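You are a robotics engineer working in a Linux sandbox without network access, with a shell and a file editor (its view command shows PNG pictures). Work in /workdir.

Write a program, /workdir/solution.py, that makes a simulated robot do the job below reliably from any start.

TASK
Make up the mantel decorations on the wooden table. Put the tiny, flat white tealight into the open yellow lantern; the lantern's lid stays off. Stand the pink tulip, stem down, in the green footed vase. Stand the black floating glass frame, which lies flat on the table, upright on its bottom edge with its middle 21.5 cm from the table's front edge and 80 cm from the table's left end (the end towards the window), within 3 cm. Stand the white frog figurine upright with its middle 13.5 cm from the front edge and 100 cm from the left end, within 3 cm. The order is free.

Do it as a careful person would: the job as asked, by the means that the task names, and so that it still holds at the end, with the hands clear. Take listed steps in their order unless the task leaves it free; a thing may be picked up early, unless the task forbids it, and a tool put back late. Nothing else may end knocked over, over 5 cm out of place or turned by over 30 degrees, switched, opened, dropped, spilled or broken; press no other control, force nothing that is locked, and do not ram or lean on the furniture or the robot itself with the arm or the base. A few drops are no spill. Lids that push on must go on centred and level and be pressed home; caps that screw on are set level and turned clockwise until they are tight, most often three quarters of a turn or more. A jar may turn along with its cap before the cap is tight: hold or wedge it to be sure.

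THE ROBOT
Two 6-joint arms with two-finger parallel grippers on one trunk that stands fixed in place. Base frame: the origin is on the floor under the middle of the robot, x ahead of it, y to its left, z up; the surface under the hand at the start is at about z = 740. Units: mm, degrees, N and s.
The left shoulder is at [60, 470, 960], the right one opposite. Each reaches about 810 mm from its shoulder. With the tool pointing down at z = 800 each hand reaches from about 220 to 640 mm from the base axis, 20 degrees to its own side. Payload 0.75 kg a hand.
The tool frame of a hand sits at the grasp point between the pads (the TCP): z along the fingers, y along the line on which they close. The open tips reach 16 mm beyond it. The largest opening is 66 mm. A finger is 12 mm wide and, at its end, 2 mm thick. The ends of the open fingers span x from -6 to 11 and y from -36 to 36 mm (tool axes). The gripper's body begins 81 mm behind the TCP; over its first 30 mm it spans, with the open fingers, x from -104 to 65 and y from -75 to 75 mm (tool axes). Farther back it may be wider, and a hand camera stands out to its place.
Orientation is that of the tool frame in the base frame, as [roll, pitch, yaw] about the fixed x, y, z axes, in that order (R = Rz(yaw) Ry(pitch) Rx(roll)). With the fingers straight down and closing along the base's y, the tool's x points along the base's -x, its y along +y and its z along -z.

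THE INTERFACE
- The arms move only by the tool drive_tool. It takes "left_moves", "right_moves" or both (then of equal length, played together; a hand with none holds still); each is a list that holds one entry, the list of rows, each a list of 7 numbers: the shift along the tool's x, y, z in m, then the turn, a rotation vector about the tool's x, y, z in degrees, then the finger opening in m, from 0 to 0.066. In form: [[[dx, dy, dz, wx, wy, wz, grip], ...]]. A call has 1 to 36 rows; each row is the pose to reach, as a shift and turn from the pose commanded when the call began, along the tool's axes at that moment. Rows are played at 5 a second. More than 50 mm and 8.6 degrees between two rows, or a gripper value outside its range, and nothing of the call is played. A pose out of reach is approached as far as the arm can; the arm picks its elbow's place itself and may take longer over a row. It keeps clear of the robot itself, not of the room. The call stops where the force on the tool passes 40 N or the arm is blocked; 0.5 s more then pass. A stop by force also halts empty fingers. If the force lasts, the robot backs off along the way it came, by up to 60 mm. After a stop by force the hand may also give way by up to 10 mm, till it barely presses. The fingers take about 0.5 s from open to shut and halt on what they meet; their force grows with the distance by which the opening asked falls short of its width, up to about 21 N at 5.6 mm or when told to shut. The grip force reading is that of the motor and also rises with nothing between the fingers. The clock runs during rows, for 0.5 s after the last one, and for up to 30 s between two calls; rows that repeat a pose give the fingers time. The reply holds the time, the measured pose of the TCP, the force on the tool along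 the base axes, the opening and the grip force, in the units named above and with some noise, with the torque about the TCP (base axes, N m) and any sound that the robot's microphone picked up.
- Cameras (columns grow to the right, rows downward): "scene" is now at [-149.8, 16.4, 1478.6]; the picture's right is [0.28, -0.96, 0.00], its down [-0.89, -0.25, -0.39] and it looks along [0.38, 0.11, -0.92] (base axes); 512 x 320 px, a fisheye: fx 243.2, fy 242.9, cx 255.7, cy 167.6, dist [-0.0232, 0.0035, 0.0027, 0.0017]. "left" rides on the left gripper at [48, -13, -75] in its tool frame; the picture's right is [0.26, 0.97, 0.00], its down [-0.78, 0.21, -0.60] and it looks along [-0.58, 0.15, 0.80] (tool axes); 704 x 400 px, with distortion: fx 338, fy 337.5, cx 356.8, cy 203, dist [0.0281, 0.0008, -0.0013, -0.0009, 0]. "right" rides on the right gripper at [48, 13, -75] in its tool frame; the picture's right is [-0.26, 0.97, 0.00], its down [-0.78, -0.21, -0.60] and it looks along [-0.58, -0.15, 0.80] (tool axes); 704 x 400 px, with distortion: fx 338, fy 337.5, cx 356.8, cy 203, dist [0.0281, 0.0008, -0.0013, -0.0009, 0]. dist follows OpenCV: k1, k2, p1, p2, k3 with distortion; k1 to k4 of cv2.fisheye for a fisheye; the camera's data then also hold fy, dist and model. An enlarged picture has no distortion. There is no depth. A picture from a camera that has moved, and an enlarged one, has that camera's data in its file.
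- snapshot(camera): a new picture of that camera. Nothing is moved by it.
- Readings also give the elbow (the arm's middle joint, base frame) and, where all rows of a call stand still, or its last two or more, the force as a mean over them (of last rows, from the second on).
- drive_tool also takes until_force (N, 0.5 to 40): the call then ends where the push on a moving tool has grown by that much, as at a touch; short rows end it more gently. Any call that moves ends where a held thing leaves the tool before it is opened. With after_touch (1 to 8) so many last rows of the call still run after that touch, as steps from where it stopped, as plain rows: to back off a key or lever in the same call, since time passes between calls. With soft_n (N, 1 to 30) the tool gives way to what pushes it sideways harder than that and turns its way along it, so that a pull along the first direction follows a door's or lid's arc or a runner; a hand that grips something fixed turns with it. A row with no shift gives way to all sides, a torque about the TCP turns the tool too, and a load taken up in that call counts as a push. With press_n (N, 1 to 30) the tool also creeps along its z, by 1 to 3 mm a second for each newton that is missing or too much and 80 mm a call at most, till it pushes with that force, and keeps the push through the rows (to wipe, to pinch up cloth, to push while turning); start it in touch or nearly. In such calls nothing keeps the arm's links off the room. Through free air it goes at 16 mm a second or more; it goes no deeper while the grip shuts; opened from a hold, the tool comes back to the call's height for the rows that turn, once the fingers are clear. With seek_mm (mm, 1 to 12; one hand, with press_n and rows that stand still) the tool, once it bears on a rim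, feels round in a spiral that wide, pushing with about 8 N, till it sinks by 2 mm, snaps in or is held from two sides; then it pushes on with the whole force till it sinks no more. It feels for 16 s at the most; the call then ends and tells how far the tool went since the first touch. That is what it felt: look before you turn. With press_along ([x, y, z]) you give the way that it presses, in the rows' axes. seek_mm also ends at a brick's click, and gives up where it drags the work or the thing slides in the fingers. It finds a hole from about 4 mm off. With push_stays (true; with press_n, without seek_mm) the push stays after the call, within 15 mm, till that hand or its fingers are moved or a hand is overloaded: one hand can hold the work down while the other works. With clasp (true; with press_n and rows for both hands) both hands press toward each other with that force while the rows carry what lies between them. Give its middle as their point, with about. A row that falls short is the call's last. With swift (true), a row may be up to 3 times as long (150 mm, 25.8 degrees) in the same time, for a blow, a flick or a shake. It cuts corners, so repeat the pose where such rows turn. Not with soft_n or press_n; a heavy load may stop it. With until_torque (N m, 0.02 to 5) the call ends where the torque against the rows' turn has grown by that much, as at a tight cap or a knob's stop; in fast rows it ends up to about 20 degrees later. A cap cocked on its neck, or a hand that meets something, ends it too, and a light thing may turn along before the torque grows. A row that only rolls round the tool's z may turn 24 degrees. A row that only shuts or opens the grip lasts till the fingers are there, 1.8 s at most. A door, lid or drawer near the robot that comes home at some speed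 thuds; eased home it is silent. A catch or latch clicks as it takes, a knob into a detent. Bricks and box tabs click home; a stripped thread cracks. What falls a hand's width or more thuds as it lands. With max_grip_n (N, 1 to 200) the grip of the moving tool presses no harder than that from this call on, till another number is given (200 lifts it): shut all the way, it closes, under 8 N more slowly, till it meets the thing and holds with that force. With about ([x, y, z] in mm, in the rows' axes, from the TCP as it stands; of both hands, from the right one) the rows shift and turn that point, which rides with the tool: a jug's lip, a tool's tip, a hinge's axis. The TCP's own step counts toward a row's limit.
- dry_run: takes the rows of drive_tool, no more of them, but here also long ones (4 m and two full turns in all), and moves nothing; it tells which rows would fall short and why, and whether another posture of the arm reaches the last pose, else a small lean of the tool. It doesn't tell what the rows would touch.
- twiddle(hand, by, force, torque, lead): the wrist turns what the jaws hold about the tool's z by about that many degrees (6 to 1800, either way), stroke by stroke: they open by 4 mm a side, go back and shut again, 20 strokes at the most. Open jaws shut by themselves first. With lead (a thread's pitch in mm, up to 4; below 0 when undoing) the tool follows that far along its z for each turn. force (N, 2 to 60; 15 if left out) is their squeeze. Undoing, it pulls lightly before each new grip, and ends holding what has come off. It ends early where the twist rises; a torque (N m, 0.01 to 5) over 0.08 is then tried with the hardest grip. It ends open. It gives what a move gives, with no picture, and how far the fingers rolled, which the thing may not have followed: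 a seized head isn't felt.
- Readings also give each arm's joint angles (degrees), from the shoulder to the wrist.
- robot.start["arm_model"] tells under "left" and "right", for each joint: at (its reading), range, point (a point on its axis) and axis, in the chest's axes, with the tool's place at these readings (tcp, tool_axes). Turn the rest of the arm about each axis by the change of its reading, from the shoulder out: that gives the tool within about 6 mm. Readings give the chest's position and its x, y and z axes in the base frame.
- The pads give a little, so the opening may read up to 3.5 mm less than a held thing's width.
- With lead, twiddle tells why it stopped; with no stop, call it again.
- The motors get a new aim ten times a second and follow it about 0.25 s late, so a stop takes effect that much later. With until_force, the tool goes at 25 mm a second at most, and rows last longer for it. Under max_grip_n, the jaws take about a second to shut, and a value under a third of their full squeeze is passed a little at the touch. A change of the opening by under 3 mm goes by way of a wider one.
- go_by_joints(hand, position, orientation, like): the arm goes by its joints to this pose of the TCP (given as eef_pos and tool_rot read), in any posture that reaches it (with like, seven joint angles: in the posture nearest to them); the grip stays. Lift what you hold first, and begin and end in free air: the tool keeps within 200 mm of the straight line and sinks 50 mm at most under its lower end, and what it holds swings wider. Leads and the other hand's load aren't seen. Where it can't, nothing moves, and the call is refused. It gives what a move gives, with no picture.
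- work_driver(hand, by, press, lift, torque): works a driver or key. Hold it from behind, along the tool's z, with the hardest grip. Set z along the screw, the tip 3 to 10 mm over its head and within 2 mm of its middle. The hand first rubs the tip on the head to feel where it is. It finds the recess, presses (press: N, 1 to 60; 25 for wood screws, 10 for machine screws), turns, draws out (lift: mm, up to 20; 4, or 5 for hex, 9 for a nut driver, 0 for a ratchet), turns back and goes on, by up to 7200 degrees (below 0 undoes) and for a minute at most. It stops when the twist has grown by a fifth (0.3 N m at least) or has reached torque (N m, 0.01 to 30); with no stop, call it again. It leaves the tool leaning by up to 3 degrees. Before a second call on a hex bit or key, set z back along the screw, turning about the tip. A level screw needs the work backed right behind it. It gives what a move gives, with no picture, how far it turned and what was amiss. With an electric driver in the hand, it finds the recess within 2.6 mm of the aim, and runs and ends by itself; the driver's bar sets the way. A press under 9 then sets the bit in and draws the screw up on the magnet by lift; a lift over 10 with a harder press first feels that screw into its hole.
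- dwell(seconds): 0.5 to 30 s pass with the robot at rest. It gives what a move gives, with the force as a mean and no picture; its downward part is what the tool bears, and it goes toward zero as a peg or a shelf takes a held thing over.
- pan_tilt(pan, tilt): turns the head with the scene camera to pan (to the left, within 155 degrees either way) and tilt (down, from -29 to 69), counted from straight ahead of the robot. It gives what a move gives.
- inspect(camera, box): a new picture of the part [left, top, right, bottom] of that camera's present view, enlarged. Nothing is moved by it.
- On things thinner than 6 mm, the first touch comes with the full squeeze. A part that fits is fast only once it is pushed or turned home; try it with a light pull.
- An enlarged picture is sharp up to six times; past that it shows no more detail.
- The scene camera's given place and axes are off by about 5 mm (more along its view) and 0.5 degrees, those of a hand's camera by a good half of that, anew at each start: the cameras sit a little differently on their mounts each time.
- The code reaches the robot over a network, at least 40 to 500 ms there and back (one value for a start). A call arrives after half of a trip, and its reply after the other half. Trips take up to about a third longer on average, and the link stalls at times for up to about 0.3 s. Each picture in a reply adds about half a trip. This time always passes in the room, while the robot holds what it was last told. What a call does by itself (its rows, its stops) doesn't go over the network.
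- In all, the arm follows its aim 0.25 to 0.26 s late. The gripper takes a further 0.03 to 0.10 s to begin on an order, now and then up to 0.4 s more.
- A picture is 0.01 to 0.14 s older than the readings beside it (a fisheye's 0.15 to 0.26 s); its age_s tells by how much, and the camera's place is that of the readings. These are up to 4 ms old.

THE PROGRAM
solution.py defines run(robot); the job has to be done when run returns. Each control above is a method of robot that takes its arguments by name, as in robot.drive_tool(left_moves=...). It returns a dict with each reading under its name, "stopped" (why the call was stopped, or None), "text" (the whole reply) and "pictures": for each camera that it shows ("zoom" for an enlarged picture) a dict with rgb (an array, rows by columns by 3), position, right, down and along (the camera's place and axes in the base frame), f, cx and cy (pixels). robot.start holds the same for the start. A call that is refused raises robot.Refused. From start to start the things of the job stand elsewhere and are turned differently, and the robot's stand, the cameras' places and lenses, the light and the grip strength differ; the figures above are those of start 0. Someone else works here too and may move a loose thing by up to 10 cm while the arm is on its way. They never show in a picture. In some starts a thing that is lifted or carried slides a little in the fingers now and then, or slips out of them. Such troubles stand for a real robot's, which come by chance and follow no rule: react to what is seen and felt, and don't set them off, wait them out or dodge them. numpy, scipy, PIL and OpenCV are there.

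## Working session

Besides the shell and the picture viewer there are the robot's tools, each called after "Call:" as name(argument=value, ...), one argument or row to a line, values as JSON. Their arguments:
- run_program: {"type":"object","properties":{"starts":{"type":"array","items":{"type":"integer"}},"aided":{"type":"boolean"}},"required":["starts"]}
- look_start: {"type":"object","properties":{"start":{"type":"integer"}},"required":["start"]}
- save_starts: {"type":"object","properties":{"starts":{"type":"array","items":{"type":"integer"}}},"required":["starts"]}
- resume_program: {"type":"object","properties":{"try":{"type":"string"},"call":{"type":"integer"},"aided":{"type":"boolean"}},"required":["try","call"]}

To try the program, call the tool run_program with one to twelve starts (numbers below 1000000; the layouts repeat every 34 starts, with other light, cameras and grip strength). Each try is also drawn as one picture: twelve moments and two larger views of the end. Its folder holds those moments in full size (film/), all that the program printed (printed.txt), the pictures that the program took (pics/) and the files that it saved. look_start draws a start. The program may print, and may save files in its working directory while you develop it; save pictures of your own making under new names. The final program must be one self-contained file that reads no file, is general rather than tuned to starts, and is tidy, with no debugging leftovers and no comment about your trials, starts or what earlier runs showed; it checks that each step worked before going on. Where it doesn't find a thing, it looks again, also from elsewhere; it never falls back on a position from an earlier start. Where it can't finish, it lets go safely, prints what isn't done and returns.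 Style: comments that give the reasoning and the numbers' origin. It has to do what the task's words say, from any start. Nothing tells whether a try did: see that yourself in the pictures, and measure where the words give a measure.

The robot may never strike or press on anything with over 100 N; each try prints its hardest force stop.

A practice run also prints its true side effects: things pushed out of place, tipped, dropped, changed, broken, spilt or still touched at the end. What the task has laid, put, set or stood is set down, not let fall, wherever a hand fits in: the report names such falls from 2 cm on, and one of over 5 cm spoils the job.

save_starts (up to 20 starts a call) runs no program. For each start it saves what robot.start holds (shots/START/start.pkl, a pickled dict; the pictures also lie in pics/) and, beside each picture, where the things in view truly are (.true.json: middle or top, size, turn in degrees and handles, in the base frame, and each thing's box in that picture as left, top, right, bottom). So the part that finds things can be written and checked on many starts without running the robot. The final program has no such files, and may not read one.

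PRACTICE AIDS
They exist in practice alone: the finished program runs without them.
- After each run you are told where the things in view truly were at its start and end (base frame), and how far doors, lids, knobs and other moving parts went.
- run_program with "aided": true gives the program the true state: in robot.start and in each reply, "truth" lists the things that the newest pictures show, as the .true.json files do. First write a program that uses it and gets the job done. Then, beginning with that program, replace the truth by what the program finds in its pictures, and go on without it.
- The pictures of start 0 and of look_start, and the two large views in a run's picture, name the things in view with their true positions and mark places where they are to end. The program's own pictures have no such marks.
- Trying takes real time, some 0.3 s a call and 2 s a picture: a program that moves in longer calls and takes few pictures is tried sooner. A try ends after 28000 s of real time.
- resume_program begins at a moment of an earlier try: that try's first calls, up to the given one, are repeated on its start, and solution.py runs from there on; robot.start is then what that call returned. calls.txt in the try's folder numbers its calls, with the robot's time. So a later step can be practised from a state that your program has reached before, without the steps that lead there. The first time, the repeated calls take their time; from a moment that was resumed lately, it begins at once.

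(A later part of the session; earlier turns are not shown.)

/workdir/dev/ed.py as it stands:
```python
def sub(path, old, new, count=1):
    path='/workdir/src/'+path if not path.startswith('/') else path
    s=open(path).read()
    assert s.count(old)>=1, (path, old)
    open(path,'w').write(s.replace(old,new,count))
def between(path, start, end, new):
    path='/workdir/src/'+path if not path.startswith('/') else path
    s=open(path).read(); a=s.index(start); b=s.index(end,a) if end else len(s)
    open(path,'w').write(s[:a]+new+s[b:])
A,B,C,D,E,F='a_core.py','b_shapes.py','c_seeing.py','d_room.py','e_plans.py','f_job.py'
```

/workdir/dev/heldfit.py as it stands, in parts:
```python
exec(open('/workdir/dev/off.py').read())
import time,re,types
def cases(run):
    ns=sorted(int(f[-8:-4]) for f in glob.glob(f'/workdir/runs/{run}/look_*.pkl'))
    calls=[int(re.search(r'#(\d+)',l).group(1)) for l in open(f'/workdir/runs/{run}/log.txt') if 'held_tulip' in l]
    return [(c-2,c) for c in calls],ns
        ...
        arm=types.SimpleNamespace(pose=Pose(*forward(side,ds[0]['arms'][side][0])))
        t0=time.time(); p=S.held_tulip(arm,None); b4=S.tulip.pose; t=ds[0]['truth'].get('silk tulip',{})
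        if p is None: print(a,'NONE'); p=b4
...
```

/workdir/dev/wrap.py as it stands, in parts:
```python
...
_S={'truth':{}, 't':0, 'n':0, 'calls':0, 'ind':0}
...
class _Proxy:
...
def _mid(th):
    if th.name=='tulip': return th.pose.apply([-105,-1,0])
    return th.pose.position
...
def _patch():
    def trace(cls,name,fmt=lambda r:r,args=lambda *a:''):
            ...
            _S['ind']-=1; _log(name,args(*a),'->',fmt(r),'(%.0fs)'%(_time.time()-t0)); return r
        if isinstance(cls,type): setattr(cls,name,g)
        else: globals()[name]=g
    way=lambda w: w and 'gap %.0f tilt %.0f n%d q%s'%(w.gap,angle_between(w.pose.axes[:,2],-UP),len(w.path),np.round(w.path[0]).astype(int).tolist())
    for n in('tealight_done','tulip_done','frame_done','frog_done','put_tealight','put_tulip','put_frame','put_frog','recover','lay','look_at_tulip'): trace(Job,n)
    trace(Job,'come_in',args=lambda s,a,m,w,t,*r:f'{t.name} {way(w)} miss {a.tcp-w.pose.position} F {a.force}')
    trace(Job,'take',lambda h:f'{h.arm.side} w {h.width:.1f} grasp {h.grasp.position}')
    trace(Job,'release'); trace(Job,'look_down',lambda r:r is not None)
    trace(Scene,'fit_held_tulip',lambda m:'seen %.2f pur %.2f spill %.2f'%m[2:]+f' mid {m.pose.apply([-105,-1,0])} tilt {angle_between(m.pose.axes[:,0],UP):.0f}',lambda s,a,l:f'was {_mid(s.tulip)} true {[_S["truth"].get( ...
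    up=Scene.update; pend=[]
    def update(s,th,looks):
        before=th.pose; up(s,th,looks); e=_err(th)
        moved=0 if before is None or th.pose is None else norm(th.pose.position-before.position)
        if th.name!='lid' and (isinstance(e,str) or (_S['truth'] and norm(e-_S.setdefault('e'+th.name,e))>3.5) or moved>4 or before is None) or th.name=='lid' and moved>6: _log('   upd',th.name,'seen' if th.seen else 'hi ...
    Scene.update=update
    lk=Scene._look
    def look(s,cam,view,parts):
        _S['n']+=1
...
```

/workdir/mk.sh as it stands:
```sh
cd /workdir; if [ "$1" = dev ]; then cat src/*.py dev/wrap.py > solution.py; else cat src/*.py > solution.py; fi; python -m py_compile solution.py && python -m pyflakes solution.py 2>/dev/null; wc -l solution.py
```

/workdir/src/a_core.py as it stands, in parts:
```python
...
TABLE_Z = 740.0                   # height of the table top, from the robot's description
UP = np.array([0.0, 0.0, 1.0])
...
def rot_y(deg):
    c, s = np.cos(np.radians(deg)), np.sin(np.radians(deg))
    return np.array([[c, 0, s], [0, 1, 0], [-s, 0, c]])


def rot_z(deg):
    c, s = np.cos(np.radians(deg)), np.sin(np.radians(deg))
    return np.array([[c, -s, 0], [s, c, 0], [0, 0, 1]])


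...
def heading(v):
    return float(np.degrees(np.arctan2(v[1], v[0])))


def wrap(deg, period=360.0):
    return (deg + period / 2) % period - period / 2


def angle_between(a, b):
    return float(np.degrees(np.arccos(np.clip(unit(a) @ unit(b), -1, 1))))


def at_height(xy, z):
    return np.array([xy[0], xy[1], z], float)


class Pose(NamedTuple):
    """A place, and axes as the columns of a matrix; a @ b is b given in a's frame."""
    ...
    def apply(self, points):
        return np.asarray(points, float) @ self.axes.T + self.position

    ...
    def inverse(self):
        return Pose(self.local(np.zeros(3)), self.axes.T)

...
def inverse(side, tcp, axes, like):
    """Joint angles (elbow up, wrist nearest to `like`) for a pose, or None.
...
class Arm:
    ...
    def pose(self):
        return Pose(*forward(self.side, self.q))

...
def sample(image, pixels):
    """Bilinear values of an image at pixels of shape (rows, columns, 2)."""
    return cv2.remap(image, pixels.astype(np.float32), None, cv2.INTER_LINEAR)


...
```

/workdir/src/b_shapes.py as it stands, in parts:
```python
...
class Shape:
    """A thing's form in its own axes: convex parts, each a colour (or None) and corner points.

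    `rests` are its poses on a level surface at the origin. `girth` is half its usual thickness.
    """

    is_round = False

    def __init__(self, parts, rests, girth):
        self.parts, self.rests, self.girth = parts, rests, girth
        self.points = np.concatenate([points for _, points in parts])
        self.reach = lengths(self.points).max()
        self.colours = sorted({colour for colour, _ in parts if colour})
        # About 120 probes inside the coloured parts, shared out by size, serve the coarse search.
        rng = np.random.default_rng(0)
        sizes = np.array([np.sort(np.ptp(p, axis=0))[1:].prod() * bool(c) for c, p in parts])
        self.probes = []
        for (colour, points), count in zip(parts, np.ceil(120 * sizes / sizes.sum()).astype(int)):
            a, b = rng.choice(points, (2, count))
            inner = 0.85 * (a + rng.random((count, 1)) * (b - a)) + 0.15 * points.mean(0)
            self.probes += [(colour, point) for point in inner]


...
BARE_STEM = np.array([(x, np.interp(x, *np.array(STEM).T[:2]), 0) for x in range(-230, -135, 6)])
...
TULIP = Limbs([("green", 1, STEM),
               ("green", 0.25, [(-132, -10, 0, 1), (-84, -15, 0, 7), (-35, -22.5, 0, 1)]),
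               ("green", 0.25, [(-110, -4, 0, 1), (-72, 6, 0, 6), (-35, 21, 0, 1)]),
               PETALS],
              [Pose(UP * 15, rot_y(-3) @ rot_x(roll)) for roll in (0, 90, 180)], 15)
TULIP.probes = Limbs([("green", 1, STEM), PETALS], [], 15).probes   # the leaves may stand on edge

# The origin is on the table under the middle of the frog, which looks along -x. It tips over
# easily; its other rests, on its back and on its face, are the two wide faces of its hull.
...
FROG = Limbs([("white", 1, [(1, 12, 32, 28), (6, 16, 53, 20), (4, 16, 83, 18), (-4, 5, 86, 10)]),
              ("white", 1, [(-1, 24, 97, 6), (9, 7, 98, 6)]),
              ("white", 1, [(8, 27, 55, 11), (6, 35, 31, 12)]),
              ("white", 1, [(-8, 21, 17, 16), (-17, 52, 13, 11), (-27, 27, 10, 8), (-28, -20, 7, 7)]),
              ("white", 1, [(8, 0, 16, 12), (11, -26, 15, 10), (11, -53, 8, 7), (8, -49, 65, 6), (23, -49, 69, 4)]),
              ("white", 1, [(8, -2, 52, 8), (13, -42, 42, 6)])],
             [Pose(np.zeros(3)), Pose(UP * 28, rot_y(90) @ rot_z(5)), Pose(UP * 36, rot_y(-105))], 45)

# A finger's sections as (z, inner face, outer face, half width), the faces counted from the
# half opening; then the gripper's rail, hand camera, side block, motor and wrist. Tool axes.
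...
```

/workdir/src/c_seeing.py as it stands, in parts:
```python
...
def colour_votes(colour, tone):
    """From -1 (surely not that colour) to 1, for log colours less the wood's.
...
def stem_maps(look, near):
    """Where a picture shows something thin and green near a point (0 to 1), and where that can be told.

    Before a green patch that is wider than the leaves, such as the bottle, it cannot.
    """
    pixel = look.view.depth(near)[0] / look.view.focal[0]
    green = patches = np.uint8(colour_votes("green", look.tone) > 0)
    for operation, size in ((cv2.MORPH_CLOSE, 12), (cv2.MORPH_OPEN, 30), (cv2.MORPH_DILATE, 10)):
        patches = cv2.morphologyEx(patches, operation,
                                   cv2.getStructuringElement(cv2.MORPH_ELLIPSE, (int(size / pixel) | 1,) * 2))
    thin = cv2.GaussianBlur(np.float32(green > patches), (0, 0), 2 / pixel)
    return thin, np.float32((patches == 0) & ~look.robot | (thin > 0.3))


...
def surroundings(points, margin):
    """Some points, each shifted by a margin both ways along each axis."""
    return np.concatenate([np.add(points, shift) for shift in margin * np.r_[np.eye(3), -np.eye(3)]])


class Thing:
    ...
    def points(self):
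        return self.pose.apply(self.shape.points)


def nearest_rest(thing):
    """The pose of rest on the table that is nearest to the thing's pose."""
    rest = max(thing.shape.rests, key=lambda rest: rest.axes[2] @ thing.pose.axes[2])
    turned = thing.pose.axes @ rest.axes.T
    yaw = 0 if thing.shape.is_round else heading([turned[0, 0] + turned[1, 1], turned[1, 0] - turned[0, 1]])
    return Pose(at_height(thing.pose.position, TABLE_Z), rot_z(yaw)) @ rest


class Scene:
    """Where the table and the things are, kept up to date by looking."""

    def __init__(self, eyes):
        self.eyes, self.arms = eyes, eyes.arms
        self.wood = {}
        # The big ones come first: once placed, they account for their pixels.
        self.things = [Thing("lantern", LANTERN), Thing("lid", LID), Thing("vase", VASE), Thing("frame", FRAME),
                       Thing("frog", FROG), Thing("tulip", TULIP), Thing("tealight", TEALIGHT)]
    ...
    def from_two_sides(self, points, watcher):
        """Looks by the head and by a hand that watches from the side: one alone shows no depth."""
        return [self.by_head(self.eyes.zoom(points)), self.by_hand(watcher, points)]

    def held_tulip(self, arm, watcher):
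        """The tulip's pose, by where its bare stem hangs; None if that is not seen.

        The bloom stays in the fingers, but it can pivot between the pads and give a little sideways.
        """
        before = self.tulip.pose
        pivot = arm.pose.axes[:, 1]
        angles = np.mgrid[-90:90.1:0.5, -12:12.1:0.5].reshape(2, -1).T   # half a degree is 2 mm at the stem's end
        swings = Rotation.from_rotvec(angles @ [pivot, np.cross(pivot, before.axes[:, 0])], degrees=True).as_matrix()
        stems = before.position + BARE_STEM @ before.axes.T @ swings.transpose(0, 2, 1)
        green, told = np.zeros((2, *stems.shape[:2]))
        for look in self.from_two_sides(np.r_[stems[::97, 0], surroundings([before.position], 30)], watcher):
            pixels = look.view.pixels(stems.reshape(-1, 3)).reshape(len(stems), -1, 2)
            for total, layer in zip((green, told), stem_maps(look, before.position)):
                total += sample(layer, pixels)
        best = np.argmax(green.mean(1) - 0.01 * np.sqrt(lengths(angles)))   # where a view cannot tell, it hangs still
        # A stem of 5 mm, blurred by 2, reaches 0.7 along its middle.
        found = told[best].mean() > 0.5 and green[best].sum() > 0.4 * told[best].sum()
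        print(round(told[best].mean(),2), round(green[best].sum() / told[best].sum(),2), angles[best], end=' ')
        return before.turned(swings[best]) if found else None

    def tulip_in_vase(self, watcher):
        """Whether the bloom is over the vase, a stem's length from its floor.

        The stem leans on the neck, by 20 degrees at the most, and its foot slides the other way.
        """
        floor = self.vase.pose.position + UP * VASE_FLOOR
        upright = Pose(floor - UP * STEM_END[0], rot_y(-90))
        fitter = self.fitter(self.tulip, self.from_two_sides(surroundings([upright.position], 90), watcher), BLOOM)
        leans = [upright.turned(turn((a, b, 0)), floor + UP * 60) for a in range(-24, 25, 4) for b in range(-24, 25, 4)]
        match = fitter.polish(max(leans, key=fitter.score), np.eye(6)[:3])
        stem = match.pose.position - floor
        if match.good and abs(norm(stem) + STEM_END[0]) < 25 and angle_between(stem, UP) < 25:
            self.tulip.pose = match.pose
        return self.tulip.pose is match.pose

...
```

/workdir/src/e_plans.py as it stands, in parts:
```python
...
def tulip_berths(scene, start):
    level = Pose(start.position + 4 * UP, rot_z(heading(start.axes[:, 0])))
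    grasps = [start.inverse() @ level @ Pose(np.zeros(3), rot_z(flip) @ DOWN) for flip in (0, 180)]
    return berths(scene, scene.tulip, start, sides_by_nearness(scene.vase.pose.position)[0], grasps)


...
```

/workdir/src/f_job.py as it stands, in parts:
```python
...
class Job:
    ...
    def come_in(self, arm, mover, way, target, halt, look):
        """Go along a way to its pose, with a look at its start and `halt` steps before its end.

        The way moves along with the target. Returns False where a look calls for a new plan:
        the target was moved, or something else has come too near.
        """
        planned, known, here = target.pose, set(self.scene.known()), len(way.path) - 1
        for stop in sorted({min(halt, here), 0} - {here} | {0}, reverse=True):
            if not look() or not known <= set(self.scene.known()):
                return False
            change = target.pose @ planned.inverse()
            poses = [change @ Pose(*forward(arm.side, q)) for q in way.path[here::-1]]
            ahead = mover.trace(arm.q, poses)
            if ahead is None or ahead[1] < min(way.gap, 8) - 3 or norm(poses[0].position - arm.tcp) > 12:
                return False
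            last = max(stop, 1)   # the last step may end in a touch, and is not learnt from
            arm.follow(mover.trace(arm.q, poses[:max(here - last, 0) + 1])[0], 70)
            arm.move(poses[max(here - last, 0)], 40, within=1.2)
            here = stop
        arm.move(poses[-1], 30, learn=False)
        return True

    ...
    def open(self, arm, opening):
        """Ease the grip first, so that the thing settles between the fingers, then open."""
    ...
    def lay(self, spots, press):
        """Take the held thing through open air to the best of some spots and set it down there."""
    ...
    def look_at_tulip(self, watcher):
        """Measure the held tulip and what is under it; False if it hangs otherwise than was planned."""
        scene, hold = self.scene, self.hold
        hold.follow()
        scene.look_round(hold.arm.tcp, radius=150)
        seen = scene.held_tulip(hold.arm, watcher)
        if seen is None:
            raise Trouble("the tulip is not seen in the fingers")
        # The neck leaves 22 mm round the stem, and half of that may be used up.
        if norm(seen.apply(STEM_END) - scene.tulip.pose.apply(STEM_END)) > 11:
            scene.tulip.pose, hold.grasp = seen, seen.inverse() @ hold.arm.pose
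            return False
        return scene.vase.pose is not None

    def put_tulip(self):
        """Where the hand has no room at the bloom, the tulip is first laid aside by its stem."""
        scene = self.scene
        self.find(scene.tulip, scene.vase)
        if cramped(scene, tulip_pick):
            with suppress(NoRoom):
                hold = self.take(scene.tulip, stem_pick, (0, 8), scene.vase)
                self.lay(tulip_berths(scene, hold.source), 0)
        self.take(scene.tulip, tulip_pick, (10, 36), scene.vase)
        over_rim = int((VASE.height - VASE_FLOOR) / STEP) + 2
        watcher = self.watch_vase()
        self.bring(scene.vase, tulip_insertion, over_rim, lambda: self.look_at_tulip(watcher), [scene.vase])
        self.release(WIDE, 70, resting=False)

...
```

View /workdir/pics/a.png

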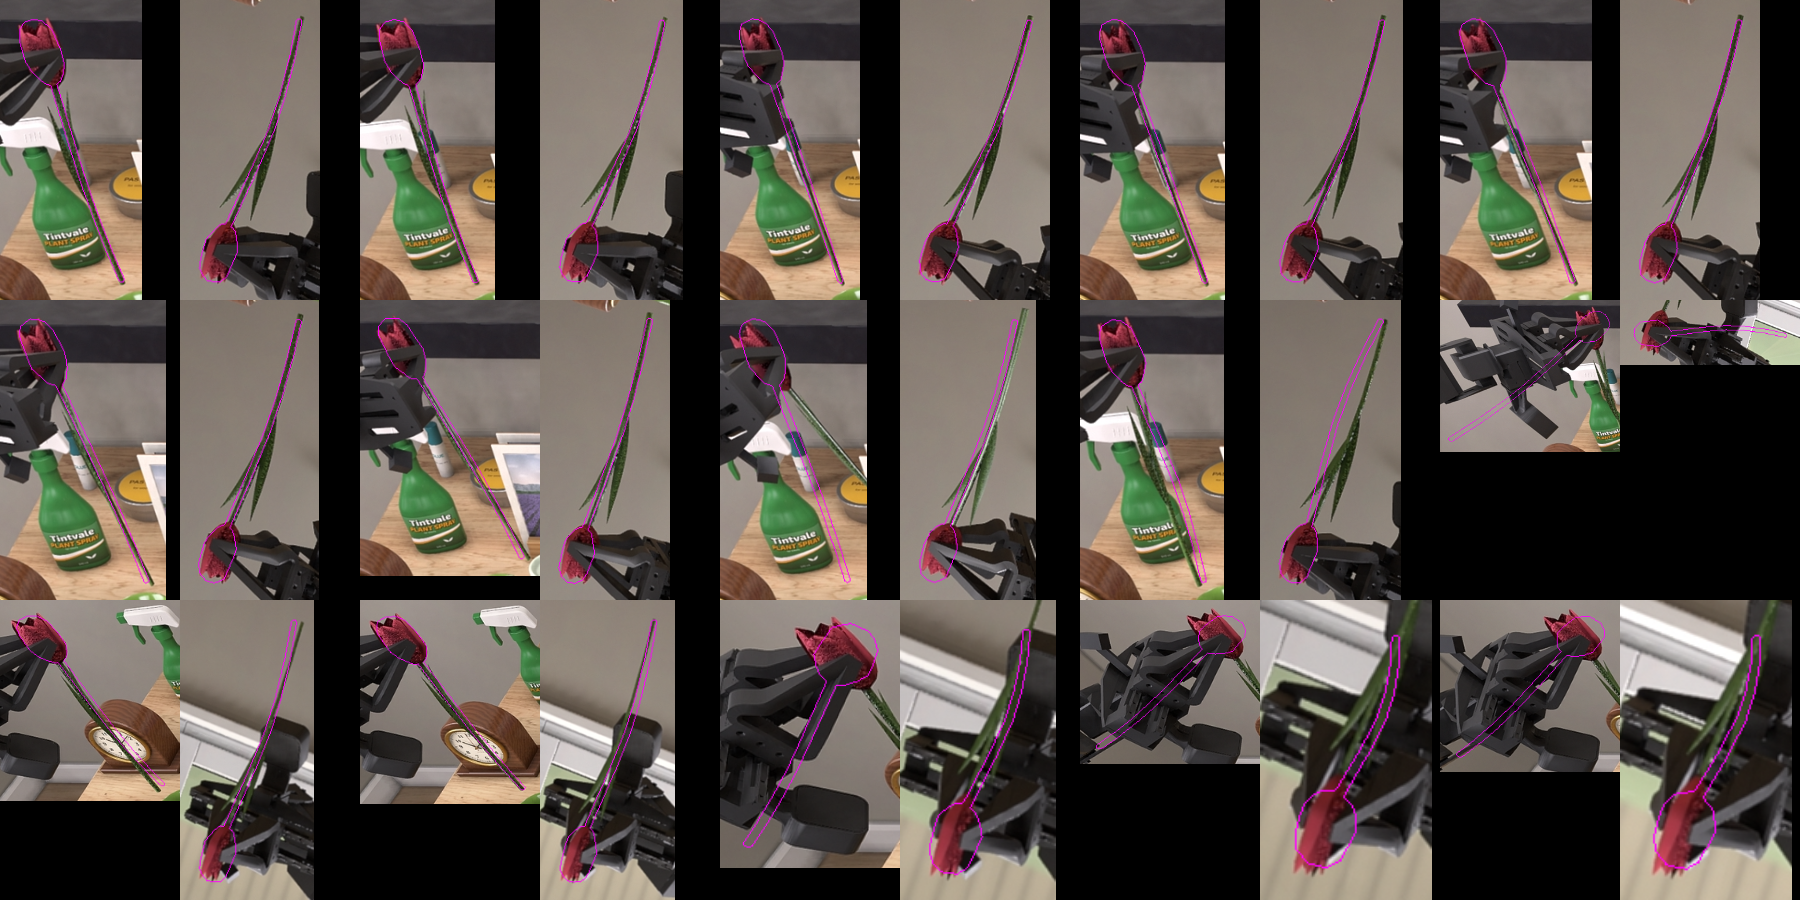

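```bash
cd /workdir && python - <<'E'
exec(open('dev/ed.py').read())
sub(C,'''np.uint8(colour_votes("green", look.tone) > 0)''','''np.uint8(colour_votes("green", look.tone) > -0.5)   # so thin a stem blurs into the wall''')
sub(C,'''    thin = cv2.GaussianBlur(np.float32(green > patches), (0, 0), 2 / pixel)
    return thin, np.float32((patches == 0) & ~look.robot | (thin > 0.3))
''','''    thin = np.tanh(3 * cv2.GaussianBlur(np.float32(green > patches), (0, 0), 2.5 / pixel))
    return thin, np.maximum(thin, (patches == 0) & ~look.robot)
''')
between(C,'''    def held_tulip(''','''    def tulip_in_vase(''','''    def held_tulip(self, watcher):
        """The tulip's pose, by where its bare stem hangs from the fingers; None if not within 20 degrees."""
        before = self.tulip.pose
        # Half a degree is 2 mm at the stem's end, and a roll by 45 degrees 5 mm at its bend.
        roll, *swing = np.mgrid[-135:181:45, -20:20.1:0.5, -20:20.1:0.5].reshape(3, -1)
        axes = before.axes @ Rotation.from_euler("xyz", np.transpose([roll, *swing]), degrees=True).as_matrix()
        stems = before.position + BARE_STEM @ axes.transpose(0, 2, 1)
        green, told = np.zeros((2, len(stems)))
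        for look in self.from_two_sides(surroundings(self.tulip.points(), 60), watcher):
            pixels = look.view.pixels(stems.reshape(-1, 3)).reshape(8, -1, len(BARE_STEM), 2)
            for total, layer in zip((green, told), stem_maps(look, before.position)):
                total += np.concatenate([sample(layer, part) for part in pixels]).mean(1)
        best = np.argmax(green - 0.015 * np.hypot(*swing) - 0.0005 * abs(roll))   # in doubt it has not moved
        print(round(told[best],2), round(green[best] / told[best],2), roll[best], end=' ')
        return Pose(before.position, axes[best]) if green[best] > max(0.5, 0.65 * told[best]) else None

''')
sub(F,'scene.held_tulip(hold.arm, watcher)','scene.held_tulip(watcher)')
sub('/workdir/dev/heldfit.py','S.held_tulip(arm,None)','S.held_tulip(None)')
E
python dev/heldfit.py 019_start128 019_start103 2>&1 | grep -v -i "warn\|_mean\|true_div"
```

```text
019_start128 {'left': [0.20000000298023224, 0.23000000417232513, 5.039999961853027], 'right': [0.1899999976158142, 0.20000000298023224, 5.150000095367432]}
1.37 0.91 0.0 150 end [-2.1  2.   0. ] tilt 1.5 true 1 mid err [ 6.6 -4.7  2.9] 0.6s
1.35 0.91 0.0 195 end [-8.3  6.2  0.2] tilt 2.7 true 2 mid err [ 5.7 -6.5  2.5] 0.5s
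1.39 0.92 0.0 247 end [-11.2   3.    0.2] tilt 2.9 true 2 mid err [ 7.  -4.9  3.1] 0.4s
1.36 0.93 0.0 382 end [-7.4  0.5  0. ] tilt 1.7 true 0 mid err [ 6.4 -6.8  4.4] 0.3s
1.45 0.92 0.0 387 end [-3.6 -8.5  0.1] tilt 2.1 true 2 mid err [ 6.9 -7.2  4.3] 0.6s
2.0 0.91 -45.0 392 end [ -4.7 -27.3   1.5] tilt 6.4 true 7 mid err [ 6.4 -6.4  4.9] 0.3s
2.0 0.93 -45.0 397 end [  2.6 -53.3   5.7] tilt 12.7 true 13 mid err [ 6.8 -4.3  4.7] 0.4s
2.0 0.83 0.0 402 end [ -13.1 -104.    23.8] tilt 26.3 true 28 mid err [ 7.4 -1.7  3.5] 0.4s
1.38 0.91 -135.0 450 end [-3.4  4.9  0.2] tilt 2.9 true 2 mid err [ 5.9 -7.3  2. ] 0.4s
1.37 0.92 -135.0 504 end [-7.3  6.3  0.3] tilt 3.4 true 2 mid err [ 6.3 -7.3  6. ] 0.4s
019_start103 {'left': [0.1899999976158142, 0.2199999988079071, 5.050000190734863], 'right': [0.1899999976158142, 0.2199999988079071, 5.179999828338623]}
1.99 0.83 45.0 123 end [-8.4  9.4  0.3] tilt 2.7 true 2 mid err [ 0.5 -0.3  3.5] 0.5s
1.98 0.84 -90.0 128 end [ 1.1 -1.7  0. ] tilt 0.5 true 0 mid err [ 1.  -0.8  2. ] 0.5s
1.98 0.81 0.0 133 end [0.7 2.8 0. ] tilt 1.0 true 0 mid err [ 0.9 -1.5  3. ] 0.5s
1.97 0.83 0.0 139 end [-3.6 -2.  -0. ] tilt 1.0 true 2 mid err [ 1.2 -0.1  3.1] 0.5s
1.91 0.82 0.0 144 end [-3.6 -2.1 -0. ] tilt 0.9 true 2 mid err [ 1.  -0.1  2.5] 0.6s
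```

View /workdir/pics/a.png

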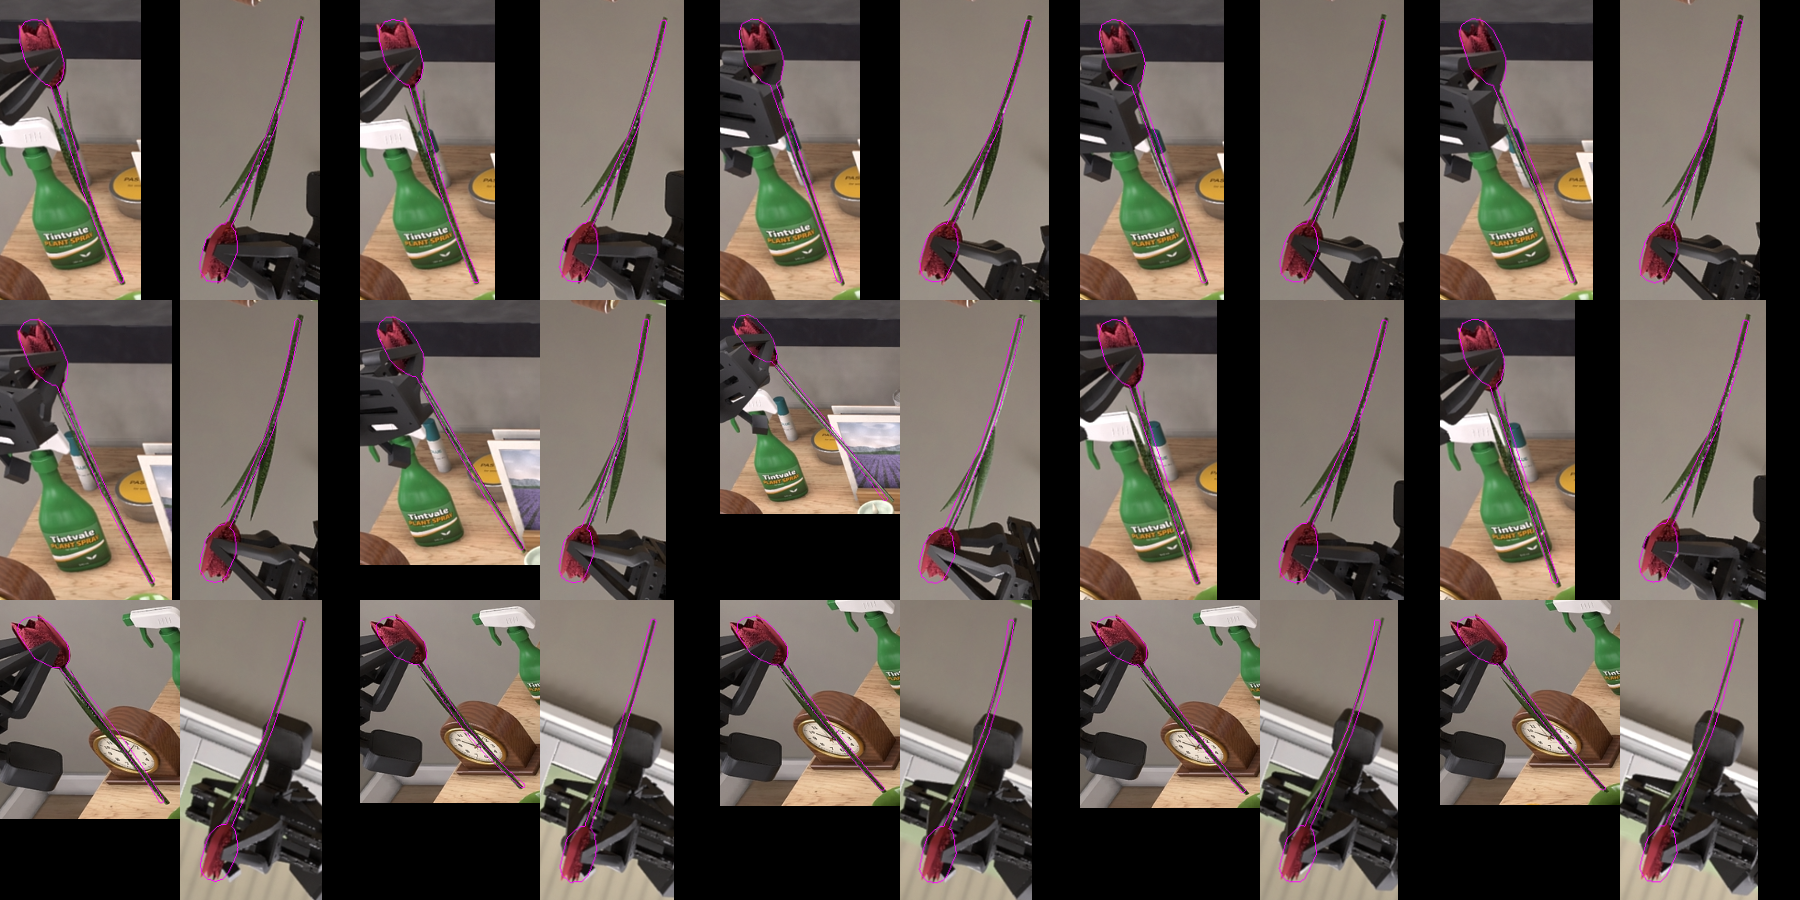

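```bash
cd /workdir && python - <<'E' 2>&1 | grep -v -i "warn\|_mean\|true_div"
exec(open('dev/ed.py').read())
sub(C,"""        print(round(told[best],2), round(green[best] / told[best],2), roll[best], end=' ')\n""","")
exec(open('dev/off.py').read())
for run in ('019_start104','019_start105','019_start128'):
    out=[];last=None
    for f in sorted(glob.glob(f'runs/{run}/look_*.pkl')):
        d=pickle.load(open(f,'rb')); p,r=d['things']['tulip']
        if p and r:
            a=p[1]; roll=round(np.degrees(np.arctan2(a[2,1],a[2,2])))
            if roll!=last: out.append(f'{f[-7:-4]}:{roll}')
            last=roll
    print(run,' '.join(out[:70]))
E
```

```text
019_start104 062:-13 083:-11 091:-12 096:-10 106:-8 109:1 110:-2 117:-7 118:-9 128:-6 131:2 132:-1 145:11 146:5 163:-3 164:-5 165:-7 176:-5 179:9 180:-6 187:2 188:-10 194:-3 195:-9 201:-4 202:-8 218:5 219:-9 220:-6 228:1 229:-8 235:3 236:-7 242:-2 243:-8 249:-2 250:-8 258:-5 272:4 273:-8 330:-11 338:3 339:-11 345:-1 346:-11 352:0 353:-7 359:3 360:-5 376:6 377:-1 378:-9 380:-11 386:-2 387:-9 393:2 394:-6 400:4 401:-6 407:4 408:-5 424:7 425:-10 432:-11 440:0 441:-7 447:1 448:-7 454:3 455:-5
019_start105 062:43 071:45 080:42 086:43 097:44 102:43 110:-11 111:-12 119:-11 122:17 123:19 130:-11 131:-12 141:13 142:16 159:-11 160:-9 161:-12 173:15 174:13 181:-11 182:-12 189:-10 192:14 193:16 200:-13 201:-10 208:-13 221:6 222:-10 223:-8 225:-10 234:-12 237:13 238:16 244:-11 245:-10 255:-11 258:13 266:-11 267:-6 283:-12 335:-11 349:13 350:12 357:-13 358:-11 368:-13 371:10 372:11 378:-10 379:-7 395:-11 396:-12 397:-10 399:-11 408:-12 411:14 412:16 419:-11 429:-13 432:11 433:21 440:-12 450:-11 464:15 465:42 472:38 474:43 480:-13
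019_start128 062:-5 082:7 094:32 099:30 109:33 127:0 128:-42 138:-43 172:0 173:-40 174:-41 184:-44 217:0 218:-40 219:-41 227:-46 228:-43 269:0 270:-40 357:-41 369:-42 425:0 426:113 429:114 439:117 472:90 473:114 490:115 526:90 527:113
```

```bash
cd /workdir && python - <<'E'
exec(open('dev/ed.py').read())
sub(B,'''    is_round = False

    def __init__(self, parts''','''    is_round = False
    pointer = (1, 0, 0)   # a direction that lies about level in every rest, and so tells the turn

    def __init__(self, parts''')
sub(B,'''   # the leaves may stand on edge
''','''   # the leaves may stand on edge
TULIP.pointer = BARE_STEM.mean(0)
''')
sub(B,'''Pose(UP * 36, rot_y(-105))], 45)
''','''Pose(UP * 36, rot_y(-105))], 45)
FROG.pointer = (0, 1, 0)
''')
between(C,'def nearest_rest(','class Scene:','''def turn_on_table(shape, old, new):
    """The turn about the vertical from one pose to another; a tulip's roll is left out."""
    return np.eye(3) if shape.is_round else rot_z(heading(new.axes @ shape.pointer) - heading(old.axes @ shape.pointer))


def nearest_rest(thing):
    """The pose of rest on the table that is nearest to the thing's pose."""
    rest = max(thing.shape.rests, key=lambda rest: rest.axes[2] @ thing.pose.axes[2])
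    return Pose(at_height(thing.pose.position, TABLE_Z), turn_on_table(thing.shape, rest, thing.pose)) @ rest


''')
sub(F,'''            change = target.pose @ planned.inverse()
''','''            change = Pose(target.pose.position, turn_on_table(target.shape, planned, target.pose)) @ Pose(-planned.position)
''')
sub(F,'''self.lay(tulip_berths(scene, hold.source), 0)''','''self.lay(tulip_berths(scene, hold.source), -4)   # the tips stay off the table as they open''')
s=open('dev/wrap.py').read()
a=s.index("    trace(Scene,'fit_held_tulip'"); b=s.index("    up=Scene.update")
s=s[:a]+'''    trace(Scene,'held_tulip',lambda p:p and f'mid {p.apply([-105,-1,0])} tilt {angle_between(p.axes[:,0],UP):.0f}',lambda s,l:f'was {_mid(s.tulip)} true {[_S["truth"].get("silk tulip",{}).get(k) for k in ("centre","tilt")]}')\n'''+s[b:]
open('dev/wrap.py','w').write(s)
E
sh mk.sh dev; grep -v "upd " runs/019_start105/log.txt | cut -c1-170 | grep -v "come_in tulip" | head -60
```

```text
2151 solution.py
  138 #51  calib rms 0.29 n14 [-0.3 -0.7 -3.4 -0.  -0.  -0.5] [(array([-0.4, -0.2,  0.5,  3.4, -2.4, -1.9]), array([-0.6,  2.1,  0. ])), (array([-0.6, -0.6,  1.3,  0.2, -
  138 #51  table [212.6 743.2] -0.50 true [205. 750.]
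  138 #61  tealight_done  -> False (0s)
  182 #76    come_in tealight gap 18 tilt 10 n9 q[33, 15, 142, -27, 22, 102] miss [ 1.2 -0.6  1.1] F [-8.3  3.7  7.1] -> True (22s)
  184 #77       truth tealight [290.0, 366.0, 748.0] -> [292.0, 364.0, 749.0] yaw -145.0 tilt 1
  184 #77   take  -> left w 36.4 grasp [-0.1 -3.  20.4] (47s)
  187 #78      held tealight in tool [ 1.9  7.  11.3] tilt 1 w 36.4 z 890
  193 #79      held tealight in tool [8.8 2.2 9.6] tilt 1 w 36.4 z 1022
  203 #92   come_in lantern gap 15 tilt 10 n5 q[45, 19, 84, 0, 67, 0] miss [3.  0.3 1. ] F [ 2.3 -2.1  6.2] -> True (29s)
  204 #93   SOUND heard: thud
  204 #93      truth tealight [402.0, 137.0, 950.0] -> [402.0, 137.0, 753.0] yaw 125.0 tilt 0
  208 #96  put_tealight  -> None (92s)
  216 #100   look_down  -> True (8s)
  216 #100  tealight_done  -> True (12s)
  216 #100  tulip_done  -> False (0s)
  267 #148   take TROUBLE the tulip could not be approached
  267 #148  put_tulip TROUBLE the tulip could not be approached
  272 #159  recover  -> None (22s)
  272 #159  tulip_done  -> False (0s)
  329 #210   take TROUBLE the tulip could not be approached
  329 #210  put_tulip TROUBLE the tulip could not be approached
  335 #221  recover  -> None (29s)
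  335 #221  tulip_done  -> False (0s)
  403 #272   take TROUBLE the tulip could not be approached
  403 #272  put_tulip TROUBLE the tulip could not be approached
  409 #283  recover  -> None (29s)
  409 #283  tulip_done  -> False (0s)
  409 #284  frame_done  -> False (6s)
  428 #296    come_in frame gap 18 tilt 0 n5 q[35, 41, 84, 0, 55, -53] miss [-0.6  1.5 -0.8] F [5.2 2.7 5.3] -> True (19s)
  430 #297   take  -> right w 16.2 grasp [  0.9 103.8  17.8] (31s)
  443 #299      held frame in tool [ -6.  102.4  18.3] tilt 2 w 16.4 z 957
  450 #304   release  -> None (9s)
  450 #304  put_frame  -> None (68s)
  457 #306  frame_done  -> True (9s)
  457 #307  frog_done  -> False (2s)
  473 #319    come_in frog gap 18 tilt 0 n10 q[8, 21, 110, 0, 49, -82] miss [ 0.6  0.  -0.3] F [ 4.5 -0.5  6.3] -> True (17s)
  474 #320   take  -> right w 35.1 grasp [ 5.5 15.  79. ] (29s)
  480 #321      held frog in tool [11.6  5.7 28.7] tilt 3 w 35.1 z 834
  487 #326   release  -> None (5s)
  487 #326  put_frog  -> None (44s)
  493 #329  frog_done  -> True (8s)
  502 #333   look_down  -> True (10s)
  502 #333  tealight_done  -> True (12s)
  502 #333  tulip_done  -> False (0s)
  570 #384   take TROUBLE the tulip could not be approached
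  570 #384  put_tulip TROUBLE the tulip could not be approached
  576 #395  recover  -> None (28s)
  576 #395  tulip_done  -> False (0s)
  640 #452   take TROUBLE the tulip could not be approached
  640 #452  put_tulip TROUBLE the tulip could not be approached
  648 #464  recover  -> None (36s)
  648 #464  tulip_done  -> False (0s)
  648 #465  frame_done  -> True (9s)
  648 #466  frog_done  -> True (2s)
  663 #470   look_down  -> True (12s)
  663 #470  tealight_done  -> True (14s)
  663 #470  tulip_done  -> False (0s)
  719 #517   take TROUBLE the tulip could not be approached
  719 #517  put_tulip TROUBLE the tulip could not be approached
  725 #528  recover  -> None (27s)
```

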